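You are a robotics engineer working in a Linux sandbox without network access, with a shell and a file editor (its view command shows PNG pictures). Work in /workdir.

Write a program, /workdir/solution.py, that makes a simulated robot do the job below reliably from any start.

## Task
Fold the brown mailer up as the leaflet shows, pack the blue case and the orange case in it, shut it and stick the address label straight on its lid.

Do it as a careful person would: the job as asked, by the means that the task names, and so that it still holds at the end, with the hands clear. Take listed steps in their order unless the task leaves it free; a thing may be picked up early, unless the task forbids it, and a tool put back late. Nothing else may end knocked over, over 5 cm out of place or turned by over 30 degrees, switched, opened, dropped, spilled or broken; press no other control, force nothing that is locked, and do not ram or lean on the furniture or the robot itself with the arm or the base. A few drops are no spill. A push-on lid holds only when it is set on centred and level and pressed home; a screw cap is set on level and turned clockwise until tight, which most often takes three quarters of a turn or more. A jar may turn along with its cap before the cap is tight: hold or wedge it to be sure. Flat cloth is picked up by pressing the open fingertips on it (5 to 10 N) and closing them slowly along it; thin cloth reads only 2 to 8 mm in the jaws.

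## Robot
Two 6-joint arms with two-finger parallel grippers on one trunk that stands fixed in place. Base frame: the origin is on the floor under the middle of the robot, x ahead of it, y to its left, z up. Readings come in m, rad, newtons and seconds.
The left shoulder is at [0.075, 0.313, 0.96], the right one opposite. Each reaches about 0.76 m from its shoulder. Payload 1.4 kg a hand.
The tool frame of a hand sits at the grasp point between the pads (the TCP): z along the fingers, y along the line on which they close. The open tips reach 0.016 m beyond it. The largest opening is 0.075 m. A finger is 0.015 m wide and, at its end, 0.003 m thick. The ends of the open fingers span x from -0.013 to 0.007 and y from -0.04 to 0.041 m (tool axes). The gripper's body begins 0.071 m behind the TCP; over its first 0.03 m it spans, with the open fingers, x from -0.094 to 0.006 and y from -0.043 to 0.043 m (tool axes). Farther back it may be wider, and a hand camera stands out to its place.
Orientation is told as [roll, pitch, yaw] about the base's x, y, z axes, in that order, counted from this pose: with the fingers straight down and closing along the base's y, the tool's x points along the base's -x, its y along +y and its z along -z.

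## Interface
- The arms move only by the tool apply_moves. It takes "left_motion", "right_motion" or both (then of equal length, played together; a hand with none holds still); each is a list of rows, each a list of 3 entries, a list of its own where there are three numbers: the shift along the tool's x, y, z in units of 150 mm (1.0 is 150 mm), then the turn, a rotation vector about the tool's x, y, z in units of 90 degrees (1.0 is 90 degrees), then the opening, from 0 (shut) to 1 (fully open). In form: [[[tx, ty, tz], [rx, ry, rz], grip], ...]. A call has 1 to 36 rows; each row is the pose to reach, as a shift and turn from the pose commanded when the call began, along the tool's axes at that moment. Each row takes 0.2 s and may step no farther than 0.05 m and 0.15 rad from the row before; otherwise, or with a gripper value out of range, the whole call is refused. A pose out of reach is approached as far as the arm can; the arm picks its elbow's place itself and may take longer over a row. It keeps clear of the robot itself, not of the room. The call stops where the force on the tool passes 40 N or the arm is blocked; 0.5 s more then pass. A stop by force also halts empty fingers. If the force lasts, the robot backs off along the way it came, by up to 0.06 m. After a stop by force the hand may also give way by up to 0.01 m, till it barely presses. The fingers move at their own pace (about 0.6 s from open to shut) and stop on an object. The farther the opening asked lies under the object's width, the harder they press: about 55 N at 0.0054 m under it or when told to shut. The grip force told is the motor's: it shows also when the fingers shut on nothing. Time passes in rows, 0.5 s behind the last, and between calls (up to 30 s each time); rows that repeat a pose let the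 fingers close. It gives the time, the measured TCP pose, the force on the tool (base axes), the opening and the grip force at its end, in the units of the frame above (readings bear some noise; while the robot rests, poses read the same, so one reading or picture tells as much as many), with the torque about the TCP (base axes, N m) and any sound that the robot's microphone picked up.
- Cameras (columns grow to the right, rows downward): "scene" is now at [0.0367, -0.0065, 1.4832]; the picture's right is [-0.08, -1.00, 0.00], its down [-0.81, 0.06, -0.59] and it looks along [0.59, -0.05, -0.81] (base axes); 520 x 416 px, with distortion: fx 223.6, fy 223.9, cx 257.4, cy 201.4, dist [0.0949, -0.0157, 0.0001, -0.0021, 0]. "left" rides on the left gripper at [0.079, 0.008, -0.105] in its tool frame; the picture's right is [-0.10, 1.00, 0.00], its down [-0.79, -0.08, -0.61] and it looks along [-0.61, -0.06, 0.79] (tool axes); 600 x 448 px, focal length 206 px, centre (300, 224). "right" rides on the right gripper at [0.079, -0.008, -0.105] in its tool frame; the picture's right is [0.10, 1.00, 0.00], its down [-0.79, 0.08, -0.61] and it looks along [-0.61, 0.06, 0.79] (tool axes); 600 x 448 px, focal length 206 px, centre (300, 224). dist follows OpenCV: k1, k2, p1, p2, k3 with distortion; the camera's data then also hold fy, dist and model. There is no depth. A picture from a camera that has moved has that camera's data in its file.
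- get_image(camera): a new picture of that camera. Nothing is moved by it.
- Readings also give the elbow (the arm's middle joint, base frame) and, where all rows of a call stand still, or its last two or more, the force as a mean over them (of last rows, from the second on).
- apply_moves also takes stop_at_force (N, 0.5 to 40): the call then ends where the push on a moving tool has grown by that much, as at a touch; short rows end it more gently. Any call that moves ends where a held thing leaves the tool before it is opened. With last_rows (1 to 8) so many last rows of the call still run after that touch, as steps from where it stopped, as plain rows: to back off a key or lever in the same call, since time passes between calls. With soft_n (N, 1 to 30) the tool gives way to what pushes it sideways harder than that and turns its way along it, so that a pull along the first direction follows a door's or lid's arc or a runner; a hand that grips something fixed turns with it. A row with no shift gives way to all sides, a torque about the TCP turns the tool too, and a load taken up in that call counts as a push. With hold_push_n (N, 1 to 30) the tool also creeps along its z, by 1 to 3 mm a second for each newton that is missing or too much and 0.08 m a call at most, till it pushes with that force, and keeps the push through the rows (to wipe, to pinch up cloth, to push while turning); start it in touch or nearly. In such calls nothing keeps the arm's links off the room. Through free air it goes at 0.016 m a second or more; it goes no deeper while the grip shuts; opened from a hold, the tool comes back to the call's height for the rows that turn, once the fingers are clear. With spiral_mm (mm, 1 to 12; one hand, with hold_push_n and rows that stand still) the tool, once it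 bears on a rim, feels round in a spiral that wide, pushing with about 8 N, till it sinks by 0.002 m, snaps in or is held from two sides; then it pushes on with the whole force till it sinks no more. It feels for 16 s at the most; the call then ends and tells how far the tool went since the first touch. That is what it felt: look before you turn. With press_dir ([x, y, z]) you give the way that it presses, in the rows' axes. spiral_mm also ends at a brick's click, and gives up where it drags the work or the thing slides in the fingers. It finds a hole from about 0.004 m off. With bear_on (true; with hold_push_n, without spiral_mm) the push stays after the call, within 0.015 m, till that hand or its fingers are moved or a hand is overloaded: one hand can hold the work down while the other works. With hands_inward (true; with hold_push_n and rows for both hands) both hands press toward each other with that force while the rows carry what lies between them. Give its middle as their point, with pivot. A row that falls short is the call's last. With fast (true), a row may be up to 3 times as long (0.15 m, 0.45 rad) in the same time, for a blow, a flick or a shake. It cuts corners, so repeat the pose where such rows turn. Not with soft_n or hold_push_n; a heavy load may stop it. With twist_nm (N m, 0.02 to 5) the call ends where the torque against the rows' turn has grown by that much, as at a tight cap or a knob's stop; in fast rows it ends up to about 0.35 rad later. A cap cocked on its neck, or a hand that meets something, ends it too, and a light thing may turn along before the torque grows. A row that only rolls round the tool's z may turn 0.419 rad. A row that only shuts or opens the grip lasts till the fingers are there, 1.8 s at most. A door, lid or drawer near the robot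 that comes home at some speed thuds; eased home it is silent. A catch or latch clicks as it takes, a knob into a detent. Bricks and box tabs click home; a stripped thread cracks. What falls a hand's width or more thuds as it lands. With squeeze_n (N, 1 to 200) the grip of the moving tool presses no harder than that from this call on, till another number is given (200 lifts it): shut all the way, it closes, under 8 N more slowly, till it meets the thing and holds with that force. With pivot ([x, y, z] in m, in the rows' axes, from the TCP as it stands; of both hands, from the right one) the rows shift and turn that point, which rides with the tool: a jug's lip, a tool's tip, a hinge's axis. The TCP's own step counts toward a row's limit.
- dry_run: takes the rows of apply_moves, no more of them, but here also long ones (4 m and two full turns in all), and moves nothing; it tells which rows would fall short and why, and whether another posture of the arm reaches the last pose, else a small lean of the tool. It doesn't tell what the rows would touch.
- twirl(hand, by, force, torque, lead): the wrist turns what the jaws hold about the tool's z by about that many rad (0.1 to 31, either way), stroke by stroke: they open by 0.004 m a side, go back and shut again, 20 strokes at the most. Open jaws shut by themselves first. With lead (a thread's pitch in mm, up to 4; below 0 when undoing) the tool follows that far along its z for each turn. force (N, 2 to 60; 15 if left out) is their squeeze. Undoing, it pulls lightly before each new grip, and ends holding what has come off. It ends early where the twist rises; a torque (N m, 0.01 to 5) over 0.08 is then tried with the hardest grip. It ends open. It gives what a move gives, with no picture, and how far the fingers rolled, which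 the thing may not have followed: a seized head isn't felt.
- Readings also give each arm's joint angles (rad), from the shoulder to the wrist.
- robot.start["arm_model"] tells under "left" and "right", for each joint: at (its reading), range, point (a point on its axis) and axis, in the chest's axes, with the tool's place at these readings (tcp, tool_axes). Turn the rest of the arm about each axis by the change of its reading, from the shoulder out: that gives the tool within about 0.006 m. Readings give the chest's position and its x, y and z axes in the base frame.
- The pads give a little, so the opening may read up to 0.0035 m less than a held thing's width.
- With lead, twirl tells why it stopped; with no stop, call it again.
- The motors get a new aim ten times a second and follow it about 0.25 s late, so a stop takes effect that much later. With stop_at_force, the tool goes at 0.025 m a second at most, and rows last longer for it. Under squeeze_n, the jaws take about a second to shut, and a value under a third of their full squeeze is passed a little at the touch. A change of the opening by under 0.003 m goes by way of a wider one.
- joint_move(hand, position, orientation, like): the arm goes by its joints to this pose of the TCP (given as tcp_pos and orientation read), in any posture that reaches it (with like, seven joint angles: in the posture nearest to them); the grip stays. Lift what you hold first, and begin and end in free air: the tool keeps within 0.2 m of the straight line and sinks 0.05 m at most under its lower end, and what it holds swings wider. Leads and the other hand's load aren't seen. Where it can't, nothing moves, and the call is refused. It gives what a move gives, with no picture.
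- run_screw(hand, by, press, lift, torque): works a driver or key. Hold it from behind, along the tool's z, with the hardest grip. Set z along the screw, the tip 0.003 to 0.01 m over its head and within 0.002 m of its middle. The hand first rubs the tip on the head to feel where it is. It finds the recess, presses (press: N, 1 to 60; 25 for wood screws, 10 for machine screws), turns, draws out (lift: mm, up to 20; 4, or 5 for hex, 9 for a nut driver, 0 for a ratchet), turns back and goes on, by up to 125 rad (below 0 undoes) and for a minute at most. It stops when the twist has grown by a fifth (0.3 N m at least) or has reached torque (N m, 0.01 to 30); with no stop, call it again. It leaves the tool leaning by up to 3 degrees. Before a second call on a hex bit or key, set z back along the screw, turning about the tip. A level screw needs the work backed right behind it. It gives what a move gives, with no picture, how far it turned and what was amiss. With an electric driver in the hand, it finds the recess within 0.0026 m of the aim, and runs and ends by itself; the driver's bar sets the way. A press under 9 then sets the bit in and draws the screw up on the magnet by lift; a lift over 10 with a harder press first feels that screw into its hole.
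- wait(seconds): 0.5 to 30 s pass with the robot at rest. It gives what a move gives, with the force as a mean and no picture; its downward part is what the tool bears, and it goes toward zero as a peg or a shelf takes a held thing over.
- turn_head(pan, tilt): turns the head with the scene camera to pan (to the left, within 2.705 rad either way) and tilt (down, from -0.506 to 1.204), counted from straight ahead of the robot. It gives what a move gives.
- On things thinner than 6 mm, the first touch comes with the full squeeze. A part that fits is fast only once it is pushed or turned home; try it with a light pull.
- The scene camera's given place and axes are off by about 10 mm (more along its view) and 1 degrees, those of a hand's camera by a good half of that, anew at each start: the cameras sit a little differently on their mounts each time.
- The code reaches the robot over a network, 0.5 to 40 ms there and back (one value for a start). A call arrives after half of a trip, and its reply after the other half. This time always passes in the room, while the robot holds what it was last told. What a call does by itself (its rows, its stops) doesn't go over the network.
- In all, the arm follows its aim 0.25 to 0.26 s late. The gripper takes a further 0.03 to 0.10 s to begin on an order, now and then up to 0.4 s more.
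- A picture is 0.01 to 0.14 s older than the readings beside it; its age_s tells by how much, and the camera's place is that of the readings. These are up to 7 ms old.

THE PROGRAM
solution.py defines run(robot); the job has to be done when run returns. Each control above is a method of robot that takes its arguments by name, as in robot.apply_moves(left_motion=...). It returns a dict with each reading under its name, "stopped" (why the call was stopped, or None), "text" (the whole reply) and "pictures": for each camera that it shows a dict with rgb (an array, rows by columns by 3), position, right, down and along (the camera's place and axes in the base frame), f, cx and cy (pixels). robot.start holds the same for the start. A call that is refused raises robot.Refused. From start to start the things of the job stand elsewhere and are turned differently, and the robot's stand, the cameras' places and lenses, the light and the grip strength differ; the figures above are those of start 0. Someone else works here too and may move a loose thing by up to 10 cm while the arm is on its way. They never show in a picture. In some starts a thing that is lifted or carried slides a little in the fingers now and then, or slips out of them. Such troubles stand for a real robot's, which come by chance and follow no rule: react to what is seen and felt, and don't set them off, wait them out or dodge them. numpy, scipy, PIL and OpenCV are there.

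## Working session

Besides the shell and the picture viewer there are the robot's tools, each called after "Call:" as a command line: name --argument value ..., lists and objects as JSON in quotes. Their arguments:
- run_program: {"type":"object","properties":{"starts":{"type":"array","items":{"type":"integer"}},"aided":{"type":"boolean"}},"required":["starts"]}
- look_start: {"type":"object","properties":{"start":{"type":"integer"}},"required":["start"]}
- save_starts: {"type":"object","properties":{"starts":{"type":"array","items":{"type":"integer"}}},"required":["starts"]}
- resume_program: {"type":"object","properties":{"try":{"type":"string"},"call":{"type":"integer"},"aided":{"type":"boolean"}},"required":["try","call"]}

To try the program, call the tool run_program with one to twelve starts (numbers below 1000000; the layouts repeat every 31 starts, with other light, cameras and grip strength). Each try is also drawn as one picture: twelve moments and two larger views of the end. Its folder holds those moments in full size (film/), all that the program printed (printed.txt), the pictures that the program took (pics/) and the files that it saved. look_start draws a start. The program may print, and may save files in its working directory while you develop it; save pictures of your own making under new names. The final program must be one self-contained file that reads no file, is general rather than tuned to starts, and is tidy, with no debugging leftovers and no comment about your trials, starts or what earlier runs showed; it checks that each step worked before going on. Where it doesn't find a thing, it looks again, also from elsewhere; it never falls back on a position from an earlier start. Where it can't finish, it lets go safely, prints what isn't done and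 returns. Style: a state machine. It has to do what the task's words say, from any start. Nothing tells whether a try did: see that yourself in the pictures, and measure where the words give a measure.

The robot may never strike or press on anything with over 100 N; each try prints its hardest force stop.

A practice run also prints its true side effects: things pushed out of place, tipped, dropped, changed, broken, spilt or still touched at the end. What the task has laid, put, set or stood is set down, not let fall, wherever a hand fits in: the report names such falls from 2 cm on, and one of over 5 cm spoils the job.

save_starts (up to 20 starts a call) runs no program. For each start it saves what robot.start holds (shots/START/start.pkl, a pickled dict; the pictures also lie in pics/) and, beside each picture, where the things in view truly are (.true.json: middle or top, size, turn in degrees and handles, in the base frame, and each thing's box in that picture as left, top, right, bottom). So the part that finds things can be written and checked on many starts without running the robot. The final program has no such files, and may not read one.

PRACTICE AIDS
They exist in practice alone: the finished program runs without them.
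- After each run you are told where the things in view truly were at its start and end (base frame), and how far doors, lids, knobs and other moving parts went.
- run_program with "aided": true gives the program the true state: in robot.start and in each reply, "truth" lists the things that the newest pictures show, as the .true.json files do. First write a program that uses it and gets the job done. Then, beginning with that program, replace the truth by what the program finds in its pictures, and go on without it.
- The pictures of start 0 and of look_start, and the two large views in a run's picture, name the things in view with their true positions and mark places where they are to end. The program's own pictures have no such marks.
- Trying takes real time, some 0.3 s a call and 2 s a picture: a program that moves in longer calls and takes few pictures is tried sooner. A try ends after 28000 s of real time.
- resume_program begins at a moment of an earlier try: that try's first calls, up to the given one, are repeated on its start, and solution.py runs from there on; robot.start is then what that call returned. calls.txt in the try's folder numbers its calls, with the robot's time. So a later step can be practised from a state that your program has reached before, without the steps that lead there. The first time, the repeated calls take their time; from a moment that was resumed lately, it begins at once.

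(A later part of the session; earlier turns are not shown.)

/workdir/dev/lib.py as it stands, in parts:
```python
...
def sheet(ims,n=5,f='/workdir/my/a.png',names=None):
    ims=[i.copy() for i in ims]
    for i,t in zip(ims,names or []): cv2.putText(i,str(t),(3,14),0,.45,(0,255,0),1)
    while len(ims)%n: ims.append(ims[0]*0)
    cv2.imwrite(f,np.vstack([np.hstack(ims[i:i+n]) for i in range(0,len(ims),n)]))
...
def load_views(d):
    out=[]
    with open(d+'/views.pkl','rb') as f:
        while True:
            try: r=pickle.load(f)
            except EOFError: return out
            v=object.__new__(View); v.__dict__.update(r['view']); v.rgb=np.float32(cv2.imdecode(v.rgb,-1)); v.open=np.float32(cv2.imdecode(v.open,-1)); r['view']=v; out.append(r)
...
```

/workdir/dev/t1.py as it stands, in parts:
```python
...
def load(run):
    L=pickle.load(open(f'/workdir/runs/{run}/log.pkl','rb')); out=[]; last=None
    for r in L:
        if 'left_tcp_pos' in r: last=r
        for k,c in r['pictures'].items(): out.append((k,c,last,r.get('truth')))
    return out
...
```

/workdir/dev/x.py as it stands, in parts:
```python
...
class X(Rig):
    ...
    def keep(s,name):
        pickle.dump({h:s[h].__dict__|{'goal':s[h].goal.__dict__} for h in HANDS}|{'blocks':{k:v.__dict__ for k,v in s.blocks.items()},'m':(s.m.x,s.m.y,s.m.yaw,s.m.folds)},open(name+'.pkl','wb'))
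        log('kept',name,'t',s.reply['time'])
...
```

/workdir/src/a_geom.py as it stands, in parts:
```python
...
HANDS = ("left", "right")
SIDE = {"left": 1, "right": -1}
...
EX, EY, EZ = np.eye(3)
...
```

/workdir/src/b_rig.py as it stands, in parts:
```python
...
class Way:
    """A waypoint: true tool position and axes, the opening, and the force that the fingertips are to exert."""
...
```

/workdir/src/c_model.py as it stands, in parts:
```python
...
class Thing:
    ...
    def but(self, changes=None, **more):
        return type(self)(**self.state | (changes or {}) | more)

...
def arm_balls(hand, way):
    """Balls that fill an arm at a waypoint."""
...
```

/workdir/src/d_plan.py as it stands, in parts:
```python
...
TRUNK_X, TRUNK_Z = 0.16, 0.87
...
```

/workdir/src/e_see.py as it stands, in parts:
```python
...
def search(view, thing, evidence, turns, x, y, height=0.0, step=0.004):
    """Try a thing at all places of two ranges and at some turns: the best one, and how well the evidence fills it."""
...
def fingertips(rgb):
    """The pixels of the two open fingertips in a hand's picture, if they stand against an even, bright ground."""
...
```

Call:
run_program --starts '[13]' --aided true

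```text
start 13: the program ran to its end; ended at 14 s after 168 calls; force stops 0; side effects: none; picture: runs/096_start13/film.png
truly, at the start (base frame, m): brown mailer middle [0.431, -0.007, 0.741], turned -88.0 degrees; blue case middle [0.578, 0.268, 0.748], turned 11.0 degrees; brown mailer inside top [0.435, -0.006, 0.743], turned -88.0 degrees; orange case middle [0.593, 0.175, 0.748], turned 90.0 degrees; address label middle [0.512, -0.339, 0.815], turned -79.0 degrees; brown mailer right front ear middle [0.359, -0.11, 0.741], turned to -0.0 degrees (shut 90.0, open 0.0); brown mailer right outer wall middle [0.434, -0.118, 0.741], turned to -0.0 degrees (shut 90.0, open 0.0); brown mailer front wall middle [0.354, -0.009, 0.741], turned to 0.0 degrees (shut 90.0, open 0.0); brown mailer right wall top middle [0.435, -0.148, 0.741], turned to -0.0 degrees (shut 90.0, open 0.0); brown mailer left front ear middle [0.352, 0.092, 0.741], turned to -0.0 degrees (shut 90.0, open 0.0); brown mailer right inner wall middle [0.436, -0.178, 0.741], turned to -0.0 degrees (shut 90.0, open 0.0); brown mailer left inner wall middle [0.426, 0.165, 0.741], turned to -0.0 degrees (shut 90.0, open 0.0); brown mailer left wall top middle [0.427, 0.135, 0.741], turned to -0.0 degrees (shut 90.0, open 0.0); brown mailer left outer wall middle [0.428, 0.104, 0.741], turned to -0.0 degrees (shut 90.0, open 0.0); brown mailer right back ear middle [0.51, -0.106, 0.741], turned to 0.0 degrees (shut 90.0, open 0.0); brown mailer back wall middle [0.508, -0.004, 0.741], turned to -0.0 degrees (shut 90.0, open 0.0)
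truly, at the end (base frame, m): brown mailer middle [0.431, -0.007, 0.741], turned -88.0 degrees; blue case middle [0.578, 0.268, 0.748], turned 11.0 degrees; brown mailer inside top [0.435, -0.006, 0.743], turned -88.0 degrees; orange case middle [0.593, 0.175, 0.748], turned 90.0 degrees; address label middle [0.512, -0.339, 0.815], turned -79.0 degrees; brown mailer right front ear middle [0.359, -0.11, 0.741], turned to -0.0 degrees (shut 90.0, open 0.0); brown mailer right outer wall middle [0.434, -0.118, 0.741], turned to -0.0 degrees (shut 90.0, open 0.0); brown mailer front wall middle [0.354, -0.009, 0.741], turned to 0.0 degrees (shut 90.0, open 0.0); brown mailer right wall top middle [0.435, -0.148, 0.741], turned to -0.0 degrees (shut 90.0, open 0.0); brown mailer right inner wall middle [0.436, -0.178, 0.741], turned to -0.0 degrees (shut 90.0, open 0.0); yellow lead middle [0.363, 0.462, 0.743]; brown mailer left inner wall middle [0.426, 0.165, 0.741], turned to -0.0 degrees (shut 90.0, open 0.0); brown mailer right back ear middle [0.51, -0.106, 0.741], turned to 0.0 degrees (shut 90.0, open 0.0); brown mailer left wall top middle [0.427, 0.135, 0.741], turned to -0.0 degrees (shut 90.0, open 0.0); brown mailer left front ear middle [0.352, 0.092, 0.741], turned to -0.0 degrees (shut 90.0, open 0.0); green lead middle [0.447, 0.462, 0.743]
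truly, parts that move: brown mailer right front ear turns from 90 (shut) to 0 (open) degrees: -0 at the start, -0 to -0 on the way, -0 at the end; brown mailer right outer wall turns from 90 (shut) to 0 (open) degrees: -0 at the start, -0 to -0 on the way, -0 at the end; brown mailer front wall turns from 90 (shut) to 0 (open) degrees: 0 at the start, 0 to 0 on the way, 0 at the end; brown mailer right wall top turns from 90 (shut) to 0 (open) degrees: -0 at the start, -0 to -0 on the way, -0 at the end; brown mailer left front ear turns from 90 (shut) to 0 (open) degrees: -0 at the start, -0 to -0 on the way, -0 at the end; brown mailer right inner wall turns from 90 (shut) to 0 (open) degrees: -0 at the start, -0 to -0 on the way, -0 at the end; brown mailer left inner wall turns from 90 (shut) to 0 (open) degrees: -0 at the start, -0 to -0 on the way, -0 at the end; brown mailer left wall top turns from 90 (shut) to 0 (open) degrees: -0 at the start, -0 to -0 on the way, -0 at the end
```

```bash
cd /workdir; ./l 13; python - <<'E'
import pickle,glob
o=pickle.load(open(sorted(glob.glob('/workdir/runs/*_start13'))[-1]+'/dry.pkl','rb')); print(len(o))
for r in o[:4]: print(r[0],r[1],len(r[2]),r[3][:500])
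E
```

```text
/workdir/runs/096_start13
   6 free [ 1.7 -0.6  1.6] time: 6.2 | left_tcp_pos: [0.302, 0.3009, 0.9521] | left_orientation: [0.004, -0.002, 0.003] | left_wrist_force: [0.4, -0.2, 0.4] | left_wrist_torque: [0.0, 0.01, 0.05] | left_finger_gap: 0.075
   8 free [ 2.  -0.4  1.4] time: 7.5 | left_tcp_pos: [0.2996, 0.3011, 0.8182] | left_orientation: [0.005, 0.003, 0.0] | left_wrist_force: [0.7, 0.7, 0.3] | left_wrist_torque: [-0.02, 0.03, 0.04] | left_finger_gap: 0.075 
   9    >> left hand out of reach, approached as far as the arm can: row 4 (row 4: the arm would meet the robot's body; short by 0.009 m and 0.0 rad)
   9 short [0. 0. 0.] time: 8.9 | left_tcp_pos: [0.2308, 0.3002, 0.8202] | left_orientation: [0.005, -0.001, -0.002] | left_wrist_force: [1.4, 0.0, 0.4] | left_wrist_torque: [-0.02, -0.02, 0.01] | left_finger_gap: 0.075 
  10 free [-1.4  1.6 -0.1] time: 9.8 | left_tcp_pos: [0.2988, 0.3023, 0.8189] | left_orientation: [0.0, 0.011, 0.0] | left_wrist_force: [-1.6, 0.2, 0.3] | left_wrist_torque: [0.0, 0.06, 0.0] | left_finger_gap: 0.075 | le
  11 free [-2.6  1.7 -2.9] time: 11.1 | left_tcp_pos: [0.2988, 0.3024, 0.9507] | left_orientation: [0.0, 0.0, -0.002] | left_wrist_force: [-1.0, -0.9, -1.2] | left_wrist_torque: [-0.04, -0.04, 0.0] | left_finger_gap: 0.0
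  12 jm [-0.5  0.8 -0.7] time: 11.8 | left_tcp_pos: [0.3009, 0.3015, 0.9529] | left_orientation: [0.0, -0.007, -0.002] | left_wrist_force: [0.1, 0.0, -0.1] | left_wrist_torque: [-0.02, -0.01, -0.01] | left_finger_gap: 0.
  13 free [1.1 0.3 2.7] time: 13.2 | left_tcp_pos: [0.2987, 0.301, 0.8195] | left_orientation: [0.002, 0.005, 0.0] | left_wrist_force: [0.1, 0.2, 1.1] | left_wrist_torque: [0.02, 0.06, -0.04] | left_finger_gap: 0.075 | l
  14 free [-2.6  1.1 -2.9] time: 14.5 | left_tcp_pos: [0.2988, 0.3018, 0.9507] | left_orientation: [0.0, -0.002, -0.002] | left_wrist_force: [-0.3, 0.5, -1.1] | left_wrist_torque: [0.01, -0.04, -0.01] | left_finger_gap: 
160
right 2 10 right hand would fall short: row 10, 11, 12 (row 10: the arm would meet the robot's body; short by 0.009 m and 0.0 rad; no clear posture reaches the last pose from here)
left 2 12 left hand would fall short: row 8, 9, 10, 11, 12, 13, 14 (row 8: the arm would meet the robot's body; short by 0.003 m and 0.0 rad; no clear posture reaches the last pose from here)
left 5 13 every row is in reach
left 4 10 left hand would fall short: row 13, 14 (row 13: the arm would meet the robot's body; short by 0.01 m and 0.0 rad; no clear posture reaches the last pose from here)
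```

```bash
cd /workdir; cat > /tmp/a.py <<'E'
exec(open('/workdir/dev/lib.py').read())
o=pickle.load(open('/workdir/runs/096_start13/dry.pkl','rb')); D=[]
for hand,n,ways,t in o:
    m=re.search(r"\(row (\d+): ([^;]*); short by ([\d.]+)",t)
    if m and ('body' not in m[2] or int(m[1])<=n): continue
    k=int(m[1])-n-1 if m else len(ways)-1
    w=Way(*ways[k],.5).but(EX*(float(m[3])*0.7 if m else 0)); b=arm_balls(hand,w)
    g=np.maximum(b[:,0]-TRUNK_X,b[:,2]-TRUNK_Z)-b[:,3]; i=g.argmin()
    D.append((bool(m),k,g[i]*1e3,i,b[i,0]*1e3,b[i,1]*1e3*SIDE[hand],b[i,2]*1e3,b[120,0]*1e3,b[120,1]*1e3*SIDE[hand],b[120,2]*1e3,hand,w))
print(len(D))
D.sort(key=lambda d:-d[2])
for d in D[:32]+D[32::6]: print(int(d[0]),d[1],'gap %.0f ball %d (%.0f %.0f %.0f) cam (%.0f %.0f %.0f)'%d[2:10])
pickle.dump([(d[0],d[1],d[10],d[11].p,d[11].R) for d in D],open('/tmp/keep.pkl','wb'))
E
python /tmp/a.py
```

```text
143
1 0 gap 47 ball 120 (157 316 944) cam (157 316 944)
1 2 gap 43 ball 43 (214 190 915) cam (134 256 941)
1 4 gap 26 ball 37 (195 187 843) cam (199 131 943)
1 5 gap 25 ball 86 (196 139 834) cam (308 254 897)
1 5 gap 23 ball 111 (199 268 852) cam (213 193 918)
1 5 gap 21 ball 51 (182 293 831) cam (231 426 889)
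1 5 gap 20 ball 0 (182 329 813) cam (266 307 944)
1 5 gap 20 ball 43 (191 363 877) cam (210 266 918)
1 5 gap 20 ball 96 (196 72 826) cam (263 208 891)
1 6 gap 20 ball 38 (191 418 845) cam (338 329 863)
1 4 gap 20 ball 99 (196 413 886) cam (249 263 930)
1 5 gap 20 ball 120 (207 393 899) cam (207 393 899)
1 6 gap 20 ball 43 (191 103 889) cam (188 40 976)
1 5 gap 20 ball 51 (181 307 828) cam (213 339 974)
1 6 gap 19 ball 91 (190 349 897) cam (225 276 968)
1 6 gap 19 ball 120 (206 95 905) cam (206 95 905)
1 5 gap 19 ball 120 (188 257 916) cam (188 257 916)
1 5 gap 19 ball 91 (190 391 887) cam (172 481 943)
1 5 gap 19 ball 118 (191 399 895) cam (166 424 920)
1 6 gap 18 ball 108 (194 366 864) cam (196 447 923)
1 6 gap 18 ball 0 (179 183 819) cam (283 189 937)
1 6 gap 17 ball 3 (179 -1 825) cam (222 129 892)
1 6 gap 17 ball 0 (178 358 799) cam (286 260 859)
1 6 gap 17 ball 51 (178 179 794) cam (215 230 932)
1 6 gap 16 ball 3 (178 264 804) cam (182 205 944)
1 5 gap 16 ball 32 (183 299 884) cam (170 386 968)
1 5 gap 16 ball 37 (185 345 883) cam (176 256 954)
1 5 gap 15 ball 37 (185 323 888) cam (171 237 962)
1 6 gap 15 ball 48 (177 491 763) cam (298 511 861)
1 6 gap 15 ball 91 (186 436 864) cam (117 472 937)
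1 6 gap 15 ball 47 (188 132 883) cam (125 65 923)
1 6 gap 15 ball 3 (177 332 792) cam (162 287 936)
1 5 gap 15 ball 80 (182 317 887) cam (185 405 970)
1 6 gap 14 ball 86 (185 322 821) cam (357 337 824)
1 7 gap 13 ball 51 (174 28 845) cam (128 100 970)
1 2 gap 11 ball 96 (186 141 897) cam (290 256 952)
1 7 gap 10 ball 115 (201 82 846) cam (206 216 900)
1 3 gap 9 ball 92 (180 181 892) cam (301 289 943)
1 6 gap 8 ball 120 (133 25 905) cam (133 25 905)
1 7 gap 7 ball 3 (168 67 833) cam (115 97 973)
1 7 gap 4 ball 37 (172 72 883) cam (84 73 956)
1 7 gap 3 ball 22 (167 82 870) cam (66 62 959)
1 8 gap 2 ball 39 (173 76 881) cam (326 115 867)
1 7 gap -1 ball 118 (169 59 881) cam (133 48 903)
1 8 gap -3 ball 120 (184 315 839) cam (184 315 839)
1 9 gap -6 ball 86 (165 152 869) cam (318 194 936)
1 4 gap -9 ball 120 (120 304 888) cam (120 304 888)
0 10 gap -12 ball 3 (139 226 860) cam (211 299 972)
1 10 gap -15 ball 120 (172 442 832) cam (172 442 832)
0 10 gap -20 ball 51 (142 481 770) cam (240 390 843)
0 12 gap -32 ball 44 (141 497 847) cam (257 415 940)
```

```bash
cd /workdir; ./l 2 | grep -E "station|hold " | cut -c1-150; ./l 2 42 | cut -c1-150; ./l 6 | cut -c1-200
```

```text
 112 label hold (0, 1) 35 room 20
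 112 station scoop <x 450 y 20 yaw -60> room 0
 112 station handover <x 525 y 50 yaw -63> room 0
 112 station raising <x 395 y 20 yaw -56> room 22
 112 station creasing <x 375 y 153 yaw -150> room 22
 112 station left <x 512 y -10 yaw -63> room 16
 112 station right <x 430 y 120 yaw -85> room 22
 112 station closing <x 440 y 60 yaw -78> room 22
/workdir/runs/095_start2
 216   .lift_off r(39 -9 32) lag(-1 1 -1) g0.0  | m -2 2 -0 1d
 216 STATE take_front #110 at <x 447 yaw 298 y 19> li 10 lt 8 cpu 29
 225   .take_front l(-183 52 103) lag(-5 -16 3) g2.0 li -33 lo 48 lt -12 | m -22 34 47 -6d t25
 227   fit n99/0.52 m -4 13 -33 0d t25 roll 1() pitch -19() back 0(0) lo 0(48) li 0(-33)
 228   .take_front r(70 -99 116) lag(2 -2 -3) g67.7  | m -3 13 -33 0d t25
 228   fit n124/0.56 m -3 7 -23 2d t25 roll 6() pitch -16() back 1(0) lo 11(48) li 2(-33)
 230   .take_front r(43 -66 84) lag(-1 -1 -1) g67.7  | m -3 7 -23 2d t25
 231   .take_front r(43 -66 84) lag(-1 -0 -1) g12.5  | m -3 7 -23 2d t25
 233   .shut r(42 -65 85) lag(-1 1 -0) g2.4  | m -3 7 -23 2d t25
 234   .ease l(-165 1 102) lag(-3 -17 2) g2.0  | m -3 7 -23 2d t25
 235   .let_go l(-163 13 99) lag(-0 -5 -1) g45.5 front 3 li -14 lo 24 lt 1 | m -2 7 -25 2d t25
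 236   .let_go l(-200 14 103) lag(2 -0 -1) g45.5  | m -2 7 -24 2d t24
 236 STATE raise_floor #122 at <x 461 y 49 yaw -70 roll 6 pitch -16 back 1> front 3 li -14 lo 24 cpu 29
 237   .hold_front r(61 -116 59) lag(1 5 7) g2.4 front 10 | m 2 -52 -44 13d t16
 237   fit n202/0.79 m -3 3 1 1d t16 pitch -15() roll -2() front 12(10) back 11(0)
 237 grasp [41.1 30.2 35. ]
 237 axes left back room 12 off 5
 243   .go l(-33 61 42) lag(-0 -0 -1) g0.2 back 8 lid 6 | m -3 3 1 1d t15
 244   .raise_floo l(-34 61 17) lag(-1 -1 -0) g0.2 r(39 -83 55) lag(1 3 6) g2.4  | m -6 -9 -1 2d t15
 247   .press_on l(-35 60 -1) lag(-2 -2 -4) g0.2 back 19 front 7 lid 1 | m -6 -10 -8 2d t20
 247   fit n115/0.68 m -3 2 1 0d t20 plate 19() front 7(7) lid 0(1)
 247 grasp [39.4 31.1 34.9]
 248   .hold_front r(39 -57 77) lag(-0 -1 -1) g2.4 back 32 | m -4 7 11 0d t32
 250   .hold_front r(40 -21 110) lag(1 -7 -5) g2.4 back 52 front 12 | m -3 14 12 1d t53
 251   .hold_front r(41 12 124) lag(2 -21 -6) g2.4 back 64 front 24 lbe -6 lo 22 | m -3 8 6 t65
 252   .ease l(-30 76 7) lag(-1 -1 4) g0.2 front 22 | m -4 -4 1 t67
 253   .lift_off l(-28 79 22) lag(1 1 -1) g0.2 back 58 lid 5 | m -2 21 2 t63
 257   .go l(-387 140 243) lag(2 -0 -1) g75.3 back 56 | m -1 28 2 t62
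 257 STATE crease_back #134 at <x 399 y 19 yaw -56 plate 82 front 3 lid 0> back 56 front 20 lbe -6 li -14 lo 21 lid 5 cpu 30
 262   .hold_front r(-82 15 139) lag(4 3 0) g2.4  | m -60 16 13 t65
 263   .hold_front r(40 46 124) lag(1 2 -7) g2.4 front 25 | m -3 21 -9 t61
 264   .hold_front r(42 71 121) lag(2 10 -10) g2.4 front 32 | m -2 43 -3 1d t59
 266   .hold_front r(44 99 112) lag(5 10 -13) g2.4 back 50 front 52 lfe -3 | m 1 64 -9 1d t52
 267   .hold_front r(46 117 100) lag(7 3 -14) g2.4 back 45 front 72 lfe -11 lid 1 | m 3 68 -12 1d t45
 268   .hold_front r(47 133 87) lag(7 -4 -11) g2.4 back 38 front 92 lfe -20 lo 24 | m 3 72 -12 2d t38
 269   .hold_front r(47 146 72) lag(8 -7 -7) g2.4 back 31 front 112 lo 19 | m 4 77 -11 1d t31
 270   .hold_front r(47 158 56) lag(8 -5 -9) g2.4 back 28 front 128 lo 15 | m 4 83 -11 1d t22
 293   .hold_front r(41 73 136) lag(2 1 -2) g2.4 front 59 lbe 1 lfe -8 lo 18 | m -2 8 46 1d t41
 297   .hold_front r(5 248 105) lag(3 1 -3) g2.4 front 52 | m -69 151 23 88d
 301   .hold_front r(41 -46 32) lag(2 3 -1) g2.4 front 90 lfe -17 | m -1 -10 -47 1d
 301   fit n108/0.38 m 1 3 -0 1d back 64(27) lid -0(0) front 90(90)
 301 FAIL Trouble("the mailer doesn't look as it should") [('crease_back', 1841), ('measure_grasp', 1792), ('measure', 1445)] back 27 front 90 lfe -17
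/workdir/runs/095_start6
   0 STATE look_round #0 at None  cpu 1
   7 case blue filled 0.51 <x 557 y 356 yaw -1> n46/0.79 sd 0.8 0.7 1.7
   7 case orange filled 0.39 <x 444 y 358 yaw 98> n44/0.76 sd 1.0 0.7 1.6
   7 label filled 0.47 0.93 <x 507 y -250 z 75 yaw -66> n39/0.67 sd 1.0 0.9 2.2
 108 solved rms 1.25 (([-0.5, -1.3,  1.4, -0. , -1.8, -0.5]), ([9.1, 0.2, 2.3])) (([ 0.2, -1.8,  0.9, -1.1,  2. ,  4.6]), ([-4.1,  0.1, -1.1]))
 108 sightings [11, 11] [0, 6]
 108 FAIL Trouble("the hands' cameras saw too little") [('look_round', 1689), ('calibrate', 1040)] 
```

View /workdir/runs/095_start2/film.png

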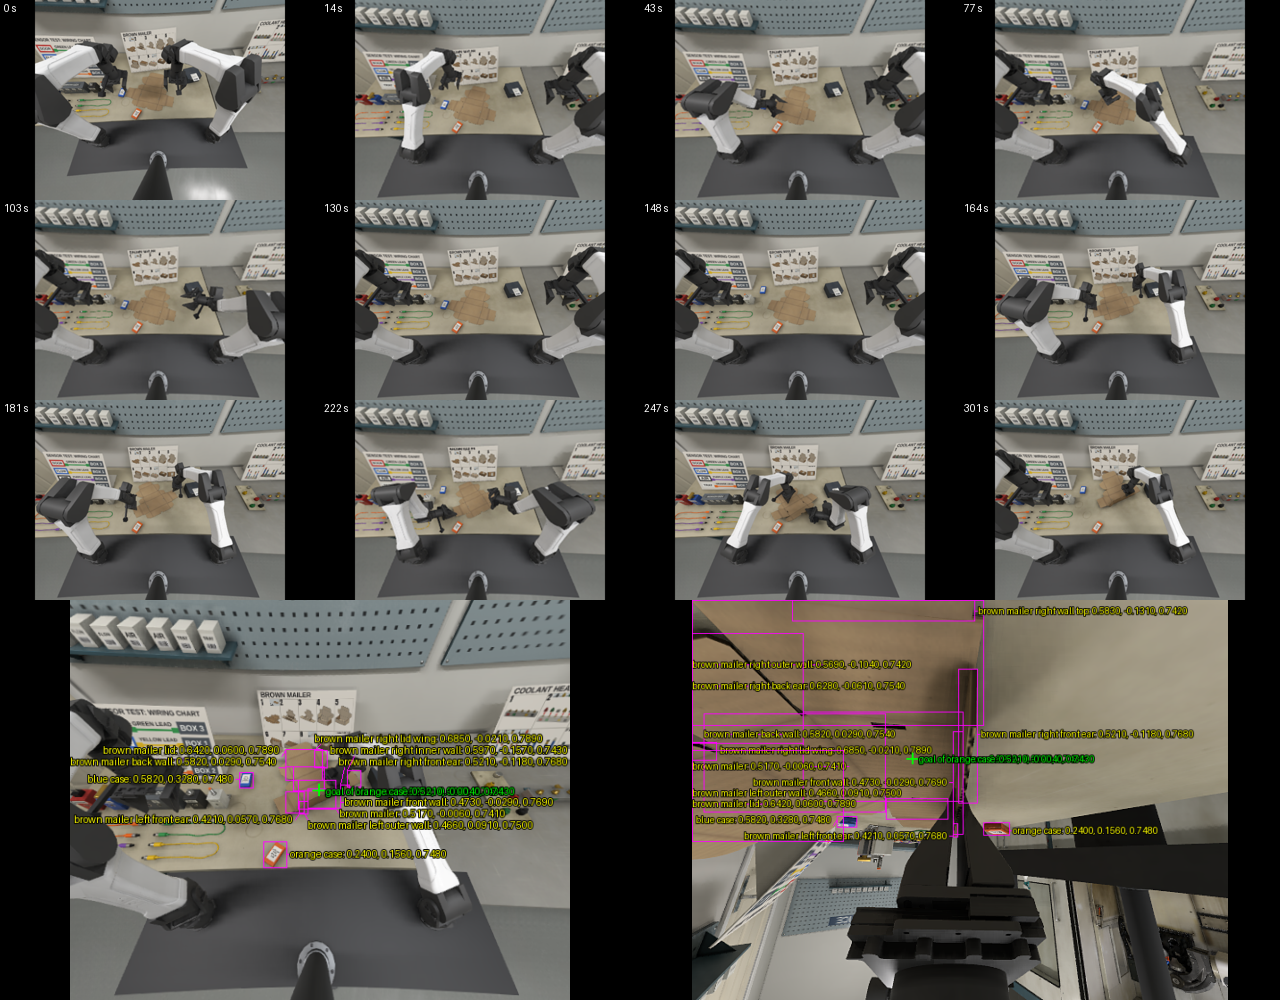

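```bash
cd /workdir; ./l 10 | sed -n '/STATE bend_flap/,$p' | cut -c1-150;  ./l 0 | sed -n '/STATE tuck_lid/,/STATE take_label/p' | cut -c1-150
```

```text
 645 STATE bend_flap #347 at <x 426 y 68 yaw -72 front 82 back 84 lid 1 flap 6> back 83 flap 9 front 82 lbe 89 lfe 89 li 96 lo 89 lt 83 lw 93 rbe 89 r
 652   .hold_flap r(25 61 158) lag(0 -1 -7) g60.4  | m 1 1 -0 -1d
 653   .shut r(24 62 158) lag(-1 -1 -5) g18.3 lid 4 | m 1 1 -0 -1d
 654   .hold_flap r(25 59 155) lag(-0 -3 -8) g2.1 flap 20 | m 2 3 -0 0d
 655   .bend_flap r(25 75 152) lag(0 -4 -5) g2.2 flap 44 lid 0 | m 2 3 3 0d t3
 657   .bend_flap r(25 91 145) lag(-0 -1 -3) g2.2 flap 72 | m 2 4 9 0d t10
 658   .bend_flap r(25 96 141) lag(0 -0 -0) g2.2 flap 93 | m 2 4 10 1d t12
 659   .bend_flap r(24 97 140) lag(-1 -1 2) g2.2 flap 107 | m 3 3 11 1d t12
 660   .bend_flap r(25 63 155) lag(-0 0 -2) g2.2 flap 62 | m 2 2 -0 0d
 661   .ease r(25 63 155) lag(0 1 -2) g2.2  | m 2 2 -0 0d
 662   .let_go r(25 62 154) lag(0 -0 -4) g59.7 flap 53 | m 2 2 -0 0d
 664   .let_go r(61 13 188) lag(1 -0 -4) g59.7  | m 2 2 -0 0d
 668   fit n396/0.80 m 1 1 -0 -0d back 83(82) lid -0(1) flap 56(53)
 668 STATE tuck_lid #361 at <x 426 y 67 yaw -72 front 82 back 83 lid -0 flap 56> back 82 flap 53 front 82 lbe 89 lfe 89 li 96 lo 89 lt 83 lw 93 rbe 89
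 673   .tuck_lid l(-12 81 184) lag(0 0 1) g75.0  | m 1 1 -0 -0d
 674   .tuck_lid l(-13 66 171) lag(-1 3 -0) g74.9 flap 67 lid 8 | m 1 1 -0 -0d
 675   .tuck_lid l(-14 52 149) lag(-2 1 -2) g68.0 flap 92 lid 12 | m 1 1 -0 -0d
 676   .tuck_lid l(-13 46 142) lag(-1 3 1) g49.2 flap 110 | m 1 1 -0 -0d
 678   .tuck_lid l(-13 43 141) lag(-1 3 9) g27.6 flap 117 lid 6 | m 1 1 -0 -0d
 679   .tuck_lid l(-12 43 139) lag(0 5 13) g24.0 flap 123 | m 1 1 -0 -0d
 680   .tuck_lid l(-10 23 129) lag(2 7 11) g23.9 back 88 flap 134 lid 14 | m 1 1 -0 -0d
 681   .tuck_lid l(-9 9 119) lag(3 5 10) g23.8 back 91 flap 140 lid 20 | m 1 1 -0 -0d
 682   .tuck_lid l(-9 1 108) lag(3 9 10) g29.1 lid 28 | m 1 1 -0 -0d
 684   .tuck_lid l(-7 -3 96) lag(5 13 12) g37.1 flap 136 lid 32 | m 2 -0 -0 1d
 685   .tuck_lid l(-5 -5 94) lag(7 19 16) g36.4  | m 3 -3 -0 2d
 687   .tuck_lid l(-5 -4 85) lag(7 20 18) g48.7 flap 117 | m 3 -3 -0 2d
 692   .go r(73 -13 102) lag(28 -2 3) g0.1 lid 26 rw 108 | m 5 -5 -0 2d
 693   .tuck_lid r(70 -19 72) lag(25 -3 -3) g0.1 lid 28 | m -2 -3 -0 3d
 695   .tuck_lid l(-32 -38 127) lag(-0 0 1) g67.3 flap 82 lid 18 rw 91 | m -22 -30 -0 11d
 699   .go l(-375 -9 242) lag(-0 -0 -2) g74.5 flap 75 lid 11 | m -42 -8 -0 -6d
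 700   .tuck_lid r(57 -34 39) lag(12 -15 -19) g0.1 flap 88 | m -42 -8 -0 -6d
 702   .tuck_lid r(58 -68 27) lag(13 -42 -31) g0.1 flap 79 lid 15 | m -42 -8 -0 -6d
 703   .ease r(49 -29 53) lag(4 -3 -5) g0.1 flap 71 lid 11 | m -46 -7 -0 -7d
 704   .lift_off r(47 -28 104) lag(2 -1 -4) g0.1  | m -46 -7 -0 -7d
 708   fit n195/0.53 m 0 -44 -0 -3d back 89(91) lid 90(11)
 708 STATE take_label #384 at <x 447 y 119 yaw -76 front 88 back 89 lid 90 flap 90> back 91 flap 71 front 82 lbe 89 lfe 90 li 96 lo 90 lt 83 lw 93 lid
 708 label filled 0.32 0.91 <x 358 y -252 z 75 yaw -72> n40/0.69 sd 0.9 0.7 1.8
 708 label hold (0, -1) 45 room 3
 713 label <x 358 y -252 z 75 yaw -72> <x 353 y -252 z 75 yaw -71> n49/0.96 sd 1.1 0.8 1.6
 713 belief-truth  brow 42 11 3.4 addr 0 1 -0.7
 714   .take_label r(341 -205 77) lag(2 -3 1) g37.6  | m 0 -44 -0 -3d
 717    >> stopped in row 1 (right hand): the force on the tool passed its limit at 40 N (the readings are from after the stop); the commanded pose is
 717   .shut r(342 -198 86) lag(3 4 10) g0.0  | m 0 -44 -0 -3d
 717 FAIL Trouble('a move was stopped: stopped in row 1 (right hand): the force on the tool passed its limit at 40 N (the readings are from after the 
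 642 STATE tuck_lid #359 at <x 462 y 62 yaw -80 front 82 back 83 lid -1 flap 56> back 82 flap 54 front 82 lbe 89 lfe 89 li 98 lo 89 lt 81 lw 94 rbe 89
 648   .tuck_lid l(-12 80 184) lag(0 -1 1) g75.2  | m 3 1 -0 -0d
 649   .tuck_lid l(-12 66 169) lag(-0 3 -2) g75.1 flap 70 lid 8 | m 3 1 -0 -0d
 650   .tuck_lid l(-13 53 150) lag(-1 2 -2) g67.8 flap 92 lid 12 | m 3 1 -0 -0d
 651   .tuck_lid l(-12 49 146) lag(-0 5 5) g49.0 flap 106 lid 9 | m 3 1 -0 -0d
 652   .tuck_lid l(-12 45 144) lag(-0 4 12) g27.6 flap 113 lid 6 | m 3 1 -0 -0d
 653   .tuck_lid l(-12 45 141) lag(-0 7 15) g23.7 flap 121 | m 3 1 -0 -0d
 654   .tuck_lid l(-11 28 135) lag(1 12 16) g24.2 flap 125 lid 18 | m 3 1 -0 -0d
 655   .tuck_lid l(-10 10 118) lag(2 5 9) g23.8 back 91 flap 141 lid 20 | m 3 1 -0 -0d
 656   .tuck_lid l(-9 3 111) lag(3 10 13) g29.4 flap 138 lid 26 | m 3 1 -0 -0d
 657   .tuck_lid l(-8 -1 99) lag(4 15 14) g34.8  | m 3 -3 -0 1d
 659   .tuck_lid l(-7 -2 95) lag(5 22 18) g35.0  | m 4 -9 -0 2d
 660   .tuck_lid l(-8 -4 83) lag(4 20 17) g48.3 flap 105 | m 4 -9 -0 2d
 665   .go r(71 -5 103) lag(26 6 4) g0.0 flap 111 lid 22 rw 100 | m -1 -11 -0 4d
 667   .tuck_lid r(71 -14 72) lag(26 2 -3) g0.0 rw 91 | m -6 -11 -0 4d
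 669   .tuck_lid l(-32 -38 127) lag(0 1 1) g67.4 flap 80 lid 17 | m -24 -33 -0 11d
 672   .go l(-379 -99 243) lag(2 -2 -1) g73.7 flap 76 lid 9 rw 86 | m -31 -30 -0 6d
 674   .tuck_lid r(57 -29 43) lag(12 -10 -15) g0.0 flap 92 | m -33 -29 -0 6d
 675   .tuck_lid r(60 -55 36) lag(15 -28 -22) g0.0 lid 20 | m -34 -28 -0 7d
 676   .ease r(52 -29 52) lag(7 -2 -6) g0.0 flap 78 lid 13 | m -37 -28 -0 7d
 677   .lift_off r(47 -26 104) lag(2 1 -4) g0.0  | m -37 -28 -0 7d
 682   fit n221/0.54 m 2 -39 -0 3d back 88(91) lid 90(13)
 682 STATE take_label #382 at <x 466 y 105 yaw -76 front 88 back 88 lid 90 flap 90> back 91 flap 78 front 82 lbe 89 lfe 90 li 98 lo 90 lt 81 lw 94 lid
```

```bash
cd /workdir; for r in 072 073 074; do echo == $r; cut -c1-170 runs/${r}_start13/log.txt | tail -32; done | tail -75; ./l 10 | sed -n '/STATE fold_wings/,/STATE bend/p' | cut -c1-130 | grep -E "axes|fit|follow|overb"
```

```text
picked left wing left gap 5 (6, 'lid') own lean 45 az -170 cam 10
wing 30 l tip [-98.5  52.  112.4] lag [ 4.1 -1.1 -0.4] F [-1.  4. -2.] g0.0/40 back 83 flap 22 lbe 89 lfe 89 li 99 lo 90 lt 80 lw 22 lid 3.9 rt 83 rw 98 | m 1 2 1 
wing 60 l tip [-94.3  43.4 113.5] lag [-1.1  3.8 -1.1] F [-1.  2. -0.] g0.0/40 back 83 flap 22 lbe 89 lfe 89 li 99 lo 90 lt 80 lw 40 lid 4.0 rt 83 rw 98 | m 1 2 1 
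wing 0 f[-0.6  0.1  2.1] l tip [-78.9  35.6 115.8] lag [-0.8  3.3  0.2] F [-3.  3. -1.] g0.0/40 back 83 flap 22 lbe 89 lfe 89 li 99 lo 90 lt 80 lw 80 lid 4.0 rt 83 rw 98 
wing 4 f[-0.3  0.7  1.3] l tip [-41.2  53.5 112.7] lag [-0.1 -0.   0.1] F [ 0. -4.  1.] g0.0/40 back 83 flap 22 lbe 89 lfe 89 li 99 lo 90 lt 80 lw 172 lid 4.0 rt 83 rw 98
released l tip [-108.4   33.9  137. ] lag [1.1 1.4 0.8] F [-0. -0. -1.] g0.0/40 back 83 flap 22 lbe 89 lfe 89 li 99 lo 90 lt 80 lw 99 lid 4.0 rt 83 rw 98 | m 1 3 0 
two back 83 flap 22 lbe 89 lt 80 lw 99 lid 4.1 rfe 90 ri 96 ro 89 rt 83 rw 98 | m 1 3 0 
kept wings t 521.7
flap 55 r tip [ 25.5  43.4 157.2] lag [ 0.6 -1.1 -1.4] F [-1. -0.  3.] g2.1/52 back 83 flap 51 front 82 lt 80 lw 99 lid 12 rfe 90 ri 96 ro 89 rt 83 rw 98 | m 1 3 0 
flap 70 r tip [ 25.9  43.9 155.2] lag [ 0.9  0.8 -0.6] F [ 1. -0.  3.] g2.1/52 back 83 flap 68 front 82 lt 80 lw 99 lid 10 rfe 90 ri 96 ro 89 rt 83 rw 98 | m 1 3 0 
flap 82 r tip [ 25.9  42.2 153.4] lag [ 0.9 -0.4  0. ] F [ 0. -1.  4.] g2.1/52 back 83 flap 80 front 82 lt 80 lw 99 lid 11 rfe 90 ri 96 ro 89 rt 83 rw 98 | m 1 3 0 
bent r tip [ 58.8   9.2 201.6] lag [-1.2  0.5 -0.5] F [-1.  2. -0.] g60.1/0 back 83 flap 38 front 82 lt 80 lw 99 lid 1.2 rfe 90 ri 96 ro 89 rt 83 rw 98 | m 1 2 0 
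kept bent t 534.9
vee (88, 10, 135) l tip [-10.9   2.9 137.3] lag [  0.7 -15.1   8. ] F [-1. -4.  7.] g24.1/1 back 91 flap 68 front 82 lfe 90 li 99 lo 90 lt 80 lw 99 lid 31 rt 83 rw 98 | m
vee (90, 20, 140) l tip [-13.1 -19.2 110.9] lag [ -1.  -22.9  -8.9] F [ 0. -0.  3.] g22.2/1 back 91 flap 52 front 82 lfe 90 li 99 lo 90 lt 80 lw 99 lid 53 rt 83 rw 98 | m
vee (90, 32, 140) l tip [-13.8 -27.   97.7] lag [ -1.6 -18.9 -11.2] F [ 1. -1.  1.] g22.5/0 flap 50 front 82 lbe 89 lfe 90 li 99 lo 90 lt 80 lw 99 lid 61 rt 83 rw 98 | m 
vee (90, 45, 132) l tip [-13.6 -34.   86.8] lag [ -1.5 -11.8  -8. ] F [0. 0. 2.] g27.5/0 flap 46 front 82 lbe 89 lfe 90 li 99 lo 90 lt 80 lw 99 lid 67 rt 83 rw 98 | m 3 2
vee (90, 56, 120) l tip [-14.8 -40.3  75.3] lag [-2.6 -6.3 -5.3] F [1. 1. 2.] g35.1/0 flap 46 front 82 lbe 89 lfe 90 li 99 lo 90 lt 80 lw 99 lid 72 rt 83 rw 98 | m 3 25 -
vee (90, 65, 110) l tip [-16.4 -48.4  63.8] lag [-4.1 -6.8 -7.7] F [ 0. -0.  2.] g37.8/0 flap 41 front 82 lbe 89 lfe 90 li 99 lo 90 lt 80 lw 99 lid 77 rfe 90 rw 98 | m 3 
vee (90, 73, 104) l tip [-17.4 -53.2  52.1] lag [-5.1 -8.  -7.2] F [ 0. -0.  2.] g44.7/0 flap 36 front 82 lbe 89 lfe 90 li 99 lo 90 lt 80 lw 99 lid 84 rfe 90 rw 98 | m 3 
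kept tucked t 552.6
lid l tip [-16.4 -11.2  70.3] lag [-4.2 -2.7 -3.7] F [0. 2. 1.] g74.8/1 flap 36 front 82 lbe 89 lfe 90 li 99 lo 90 lt 80 lw 99 lid 81 rfe 90 rw 98 | m 3 24 -4 
lid 82 l tip [-16.6 -13.   64.1] lag [-4.2 -3.  -4.1] F [-1. -1.  5.] g74.8/1 flap 30 front 82 lbe 89 lfe 90 li 99 lo 90 lt 80 lw 99 lid 85 rfe 90 rw 98 | m 3 24 -4 
lid 90 l tip [-16.  -11.7  60.5] lag [-3.6 -0.5  0.3] F [-2. -3.  7.] g74.6/0 flap 12 front 82 lbe 89 lfe 90 li 99 lo 90 lt 80 lw 99 lid 87 rfe 90 rw 98 | m 4 25 -4 
lid 91 l tip [-17.8 -11.5  58.6] lag [-5.6 -0.3 -0.7] F [-2. -2. 11.] g74.9/1 flap 3.4 front 82 lbe 89 lfe 90 li 99 lo 90 lt 80 lw 99 lid 88 rfe 90 rw 98 | m 4 26 -4 
kept pressed t 556.9
free l tip [-10.4 -46.  138.2] lag [1.6 0.3 1.8] F [-1.  0. -0.] g74.8/0 flap 19 front 82 lfe 90 li 99 lo 90 lt 80 lw 99 lid 52 rfe 90 rt 83 rw 98 | m 5 26 -4 
end lfe 90 lo 90 lt 80 lw 99 | m 5 26 -4 
later lfe 90 lo 90 lt 80 lw 99 | m 5 26 -4 
kept shut t 585.1
== 073
flap 35 r tip [ 25.2  76.  156.5] lag [ 0.2 -3.  -0.7] F [-2.  1.  5.] g2.3/52 back 82 flap 46 lbe 89 lt 80 lw 99 lid -1.7 rfe 90 ri 96 ro 89 rt 83 rw 98 | m 1 3 0 z3 t3
flap 55 r tip [ 25.1  92.7 148.3] lag [0.1 1.1 0.2] F [-1.  0.  5.] g2.3/52 back 82 flap 75 front 82 lt 80 lw 99 lid -2.4 rfe 90 ri 96 ro 89 rt 83 rw 98 | m 1 4 0 z9 t10
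flap 72 r tip [ 25.   96.8 143.8] lag [0.  0.9 2. ] F [ 1. -1.  4.] g2.3/52 back 82 flap 95 front 82 lt 80 lw 99 lid -2.8 rfe 90 ri 96 ro 89 rt 83 rw 98 | m 1 4 0 z11 t12
flap 85 r tip [ 25.3  98.7 140.8] lag [0.2 0.6 3.4] F [-0. -0.  5.] g2.3/52 back 82 flap 110 front 82 lt 80 lw 99 lid -2.9 rfe 89 ri 96 ro 89 rt 83 rw 98 | m 1 4 0 z11 t1
bent r tip [ 57.5  12.9 191.5] lag [-2.4 -0.3 -0.6] F [-1.  0. -0.] g59.9/0 back 82 flap 54 front 82 lt 80 lw 99 lid 0.6 rfe 89 ri 96 ro 89 rt 83 rw 98 | m 0 3 0 
kept bent t 536.0
hem (83, 5, 78.0) l tip [-12.6  27.8 164.3] lag [-0.7  3.   0.5] F [-0. -1.  1.] g74.5/0 back 82 flap 72 lbe 89 lfe 89 li 99 lo 90 lt 80 lw 99 lid 9 rt 83 rw 98 | m 0 0 0
hem (83, 8, 95) l tip [-13.3  20.5 151.8] lag [-1.3  3.   0.6] F [-1. -0.  2.] g67.5/0 back 82 flap 91 lbe 89 lfe 89 li 99 lo 90 lt 80 lw 99 lid 12 rt 83 rw 98 | m 0 0 0 
hem (83, 8, 112) l tip [-12.9  23.9 145.1] lag [-1.   4.6  4.9] F [-1.  4.  5.] g48.8/0 back 82 flap 107 lbe 89 lfe 89 li 99 lo 90 lt 80 lw 99 lid 10 rt 83 rw 98 | m 0 0 
vee (84, 8, 130) l tip [-12.3  31.3 142.9] lag [-0.5  4.1 11.5] F [-1.  0.  6.] g27.5/3 back 82 flap 115 lbe 89 lfe 89 li 99 lo 90 lt 80 lw 99 lid 6.5 rt 83 rw 98 | m 0 0
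vee (85, 10, 140) l tip [-12.1  31.1 142.3] lag [-0.3  5.  16.1] F [-1.  1.  9.] g24.5/5 back 82 flap 117 lbe 89 lfe 89 li 99 lo 90 lt 80 lw 99 lid 8 rt 83 rw 98 | m 0 0 
vee (90, 20, 140) l tip [-12.8  13.  134.7] lag [-1.   8.2 18. ] F [-3. -1. 11.] g24.3/3 back 82 flap 117 lbe 89 lfe 89 li 99 lo 90 lt 80 lw 99 lid 21 rt 83 rw 98 | m 0 0
vee (90, 32, 140) l tip [-10.4 -16.3 109.9] lag [ 1.5 -8.7  3.1] F [-2. -2.  5.] g23.9/3 back 82 flap 117 front 82 lbe 89 lfe 89 li 99 lo 90 lt 80 lw 99 lid 48 rw 98 | m 
vee (90, 45, 132) l tip [-10.5 -26.3  95.7] lag [ 1.4 -5.3  2.7] F [ 0. -0.  2.] g27.7/4 back 83 flap 114 front 82 lbe 89 lfe 89 li 99 lo 90 lt 80 lw 99 lid 57 rw 98 | m 
vee (90, 56, 120) l tip [-11.1 -40.5  78. ] lag [ 0.9 -6.8 -0.9] F [-0. -1.  4.] g36.5/2 back 83 flap 93 front 82 lbe 89 lfe 89 li 99 lo 90 lt 80 lw 99 lid 70 rw 98 | m 0
vee (90, 65, 110) l tip [-10.7 -44.3  70.8] lag [ 1.2 -3.6 -0.9] F [ 0. -0.  3.] g36.5/2 back 83 flap 87 front 82 lbe 89 lfe 89 li 99 lo 90 lt 80 lw 99 lid 76 rw 98 | m 0
vee (90, 73, 104) l tip [-11.7 -47.8  56.5] lag [ 0.3 -1.6 -1.9] F [ 1. -2.  3.] g47.7/1 back 83 flap 86 front 82 lbe 89 lfe 89 li 99 lo 90 lt 80 lw 99 lid 84 rw 98 | m 0
kept tucked t 553.5
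lid l tip [-12.4   3.3  84. ] lag [ 0.1 11.9  7.8] F [-2.  2.  6.] g74.6/0 back 83 flap 87 front 82 lbe 89 lfe 89 li 99 lo 90 lt 80 lw 99 lid 74 rw 98 | m -0 -9 0 
lid 82 l tip [-12.6   3.9  83.4] lag [ 0.3 14.1 12.5] F [-2.  1.  9.] g74.5/0 back 83 flap 91 front 82 lbe 89 lfe 89 li 99 lo 90 lt 80 lw 99 lid 73 rw 98 | m 1 -9 0 
lid 90 l tip [-10.9   7.4  79.6] lag [ 2.  18.5 16.3] F [-2. -0. 10.] g75.0/0 back 83 flap 82 front 82 lbe 89 lfe 89 li 99 lo 90 lt 80 lw 99 lid 65 rw 98 | m 1 -10 0 
lid 91 l tip [-12.3   6.7  77.3] lag [ 0.6 17.8 15. ] F [-2. -1. 16.] g74.9/0 back 83 flap 82 front 82 lbe 89 lfe 89 li 99 lo 90 lt 80 lw 99 lid 65 rw 98 | m 1 -10 0 
kept pressed t 557.9
free l tip [-11.7 -45.8 137.8] lag [0.3 0.5 1.4] F [-1.  0. -1.] g75.0/0 back 83 flap 67 front 82 lfe 89 li 99 lo 90 lt 80 lw 99 lid 44 rt 83 rw 98 | m -1 -26 3 
end lfe 89 lo 90 lt 80 lw 99 | m -1 -26 3 
later lfe 89 lo 90 lt 80 lw 99 | m -1 -26 3 
kept shut t 586.1
== 074
   tight goal right other arm 2
   CHECK right other arm -6 at [ 55. -16.  91.]
   CHECK right other arm -7 at [ 55. -17.  87.]
on r tip [ 46.3 -18.8  77.1] lag [ 1.3 -2.1  2.4] F [3. 0. 5.] g0.0/40 flap 86 front 82 lfe 89 li 99 lt 80 lw 99 lid 87 rfe 90 ri 96 ro 89 rt 83 rw 98 | m 0 2 -1  HANDS 7
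   CHECK left other arm -6 at [-21. -40.  85.]
left off r tip [ 43.9 -19.   77.8] lag [-1.  -2.3  3. ] F [1. 1. 3.] g0.0/40 back 82 flap 86 front 82 lt 80 lw 99 lid 84 rbe 89 rfe 90 ri 96 ro 89 rt 83 rw 98 | m -4 -11 
kept one t 565.1
lid 90 3 r tip [ 44.5 -20.9  62.3] lag [-0.6 -2.7 -4.7] F [-1.  1.  2.] g0.0/40 back 83 flap 80 front 82 lt 80 lw 99 lid 98 rbe 89 rfe 90 ri 96 ro 89 rt 83 rw 98 | m -4 -
lid 95 4 r tip [ 45.1 -20.8  58.8] lag [ 0.1 -2.  -1.7] F [0. 0. 6.] g0.0/40 back 83 flap 78 front 82 lt 80 lw 99 lid 100 rbe 89 rfe 90 ri 96 ro 89 rt 83 rw 98 | m -4 -11
lid 97 6 r tip [ 45.3 -20.4  58.1] lag [ 0.3 -1.5  0.2] F [ 1. -2.  9.] g0.0/40 back 83 flap 78 front 82 lt 80 lw 99 lid 100 rbe 89 rfe 90 ri 96 ro 89 rt 83 rw 98 | m -4 
lid 97 10 r tip [ 46.9 -19.9  57. ] lag [ 1.8 -1.1 -0.8] F [ 0. -1. 12.] g0.0/40 back 83 flap 78 front 82 lt 80 lw 99 lid 100 rbe 89 rfe 90 ri 96 ro 89 rt 83 rw 98 | m -4
lid 97 16 r tip [ 48.2 -21.5  55.2] lag [ 3.  -2.6 -2.5] F [ 2.  0. 18.] g0.0/40 back 82 flap 78 front 82 lt 80 lw 99 lid 100 rbe 89 rfe 90 ri 96 ro 89 rt 83 rw 98 | m -4
kept pressed t 570.6
free r tip [ 44.1 -20.5 118.4] lag [-0.9 -1.6  0.5] F [-1.  0. -1.] g0.0/40 back 82 flap 83 front 82 lt 80 lw 99 lid 92 rbe 89 rfe 90 ri 96 ro 89 rt 83 rw 98 | m -4 -11 1
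later back 82 flap 83 front 82 lt 80 lw 99 lid 92 rbe 89 rfe 90 ri 96 ro 89 rt 83 rw 98 | m -4 -11 1 
kept shut t 595.0
 568   fit n336/0.82 m 1 2 -0 -1d back 84(83) lid -2(-0) flap 0(-1) lw 0(1) rw 1(1)
 576   fit n311/0.83 m 1 2 -0 -0d back 84(83) lid 4(6) flap 23(20)
 576 axes right right wing room 7 off 16
 583   .overbend r(101 43 107) lag(-2 -3 -5) g0.2 rw 35 | m 1 1 -0 -0d
 584   .follow r(96 32 109) lag(2 -0 -4) g0.2 rw 54 | m 1 1 -0 -0d
 585   .follow r(79 25 111) lag(1 -1 -2) g0.2 rw 85 | m 1 1 -0 -0d
 586   .follow r(64 27 112) lag(2 1 -1) g0.2 rw 112 | m 1 1 -0 -0d
 587   .follow r(54 34 111) lag(2 2 -2) g0.2 rw 134 | m 1 2 -0 -0d
 588   .follow r(45 50 111) lag(4 3 -1) g0.2 lid 8 rw 156 | m 1 7 -0 2d
 588   .follow r(44 49 111) lag(3 2 -1) g0.2  | m 1 7 -0 2d
 594   .overbend r(113 13 122) lag(1 -5 -6) g0.2 rw 89 | m 1 7 -0 2d
 605   fit n346/0.82 m 2 1 -0 0d back 84(83) lid 0(1) flap 9(9) lw 0(1) rw 90(89)
 615   fit n314/0.82 m 1 1 -0 -0d back 85(83) lid 3(6) flap 23(20)
 615 axes left left wing room 9 off 16
 622   .overbend l(-102 48 112) lag(0 2 0) g0.0 lw 23 | m 1 1 -0 -0d
 623   .follow l(-94 35 113) lag(-1 3 0) g0.0 lw 51 | m 1 1 -0 -0d
 624   .follow l(-78 28 114) lag(-0 3 1) g0.0 lw 83 | m 1 1 -0 -0d
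 625   .follow l(-61 30 114) lag(0 4 1) g0.0 lw 117 | m 1 1 -0 -0d
 626   .follow l(-52 34 113) lag(-0 3 1) g0.0 lw 137 | m 1 1 -0 -0d
 627   .follow l(-41 43 110) lag(0 -4 -3) g0.0 lw 164 | m 1 1 -0 -0d
 628   .follow l(-42 45 110) lag(-0 -1 -2) g0.0  | m 2 2 -0 -1d
 632   .overbend l(-113 25 129) lag(1 2 1) g0.0 lw 93 | m 2 2 -0 -1d
 645   fit n381/0.81 m 1 1 -0 -1d back 84(83) lid 1(1) flap 6(9) lw 93(93) rw 90(89)
```

```bash
cd /workdir; cat > /tmp/a.py <<'E'
exec(open('/workdir/dev/lib.py').read())
import itertools
for s in range(12):
    V=load_views('/workdir/runs/095_start%d'%s)[:24]
    print(s,[sum(fingertips(v['view'].rgb) is not None for v in V if v['camera']==h) for h in HANDS],end='; ')
V=[v for v in load_views('/workdir/runs/095_start6') if v['camera']=='left']
ims=[cv2.resize(np.uint8(v['view'].rgb[140:260,190:410,::-1]),None,fx=1.5,fy=1.5) for v in V]
sheet(ims,4)
E
python /tmp/a.py; grep -h sightings runs/095_*/log.txt; grep -h "solved" runs/095_*/log.txt | cut -c1-20
```

```text
0 [4, 3]; 1 [8, 3]; 2 [5, 2]; 3 [5, 6]; 4 [5, 3]; 5 [5, 1]; 6 [0, 6]; 7 [4, 2]; 8 [7, 5]; 9 [4, 7]; 10 [7, 4]; 11 [6, 4];  111 sightings [11, 11] [4, 3]
 114 sightings [11, 11] [8, 3]
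 120 sightings [11, 11] [7, 4]
 106 sightings [11, 11] [6, 4]
 112 sightings [11, 11] [5, 2]
 116 sightings [11, 11] [5, 6]
 107 sightings [11, 11] [5, 3]
 104 sightings [11, 11] [5, 1]
 108 sightings [11, 11] [0, 6]
 109 sightings [11, 11] [4, 2]
 114 sightings [11, 11] [7, 5]
 106 sightings [11, 11] [4, 7]
 111 solved rms 1.15
 114 solved rms 1.22
 120 solved rms 1.35
 106 solved rms 1.34
 106 solved rms 1.33
 112 solved rms 1.04
 116 solved rms 1.57
 107 solved rms 1.06
 104 solved rms 1.13
 108 solved rms 1.25
 109 solved rms 1.23
 109 solved rms 1.21
 114 solved rms 1.25
 106 solved rms 1.08
```

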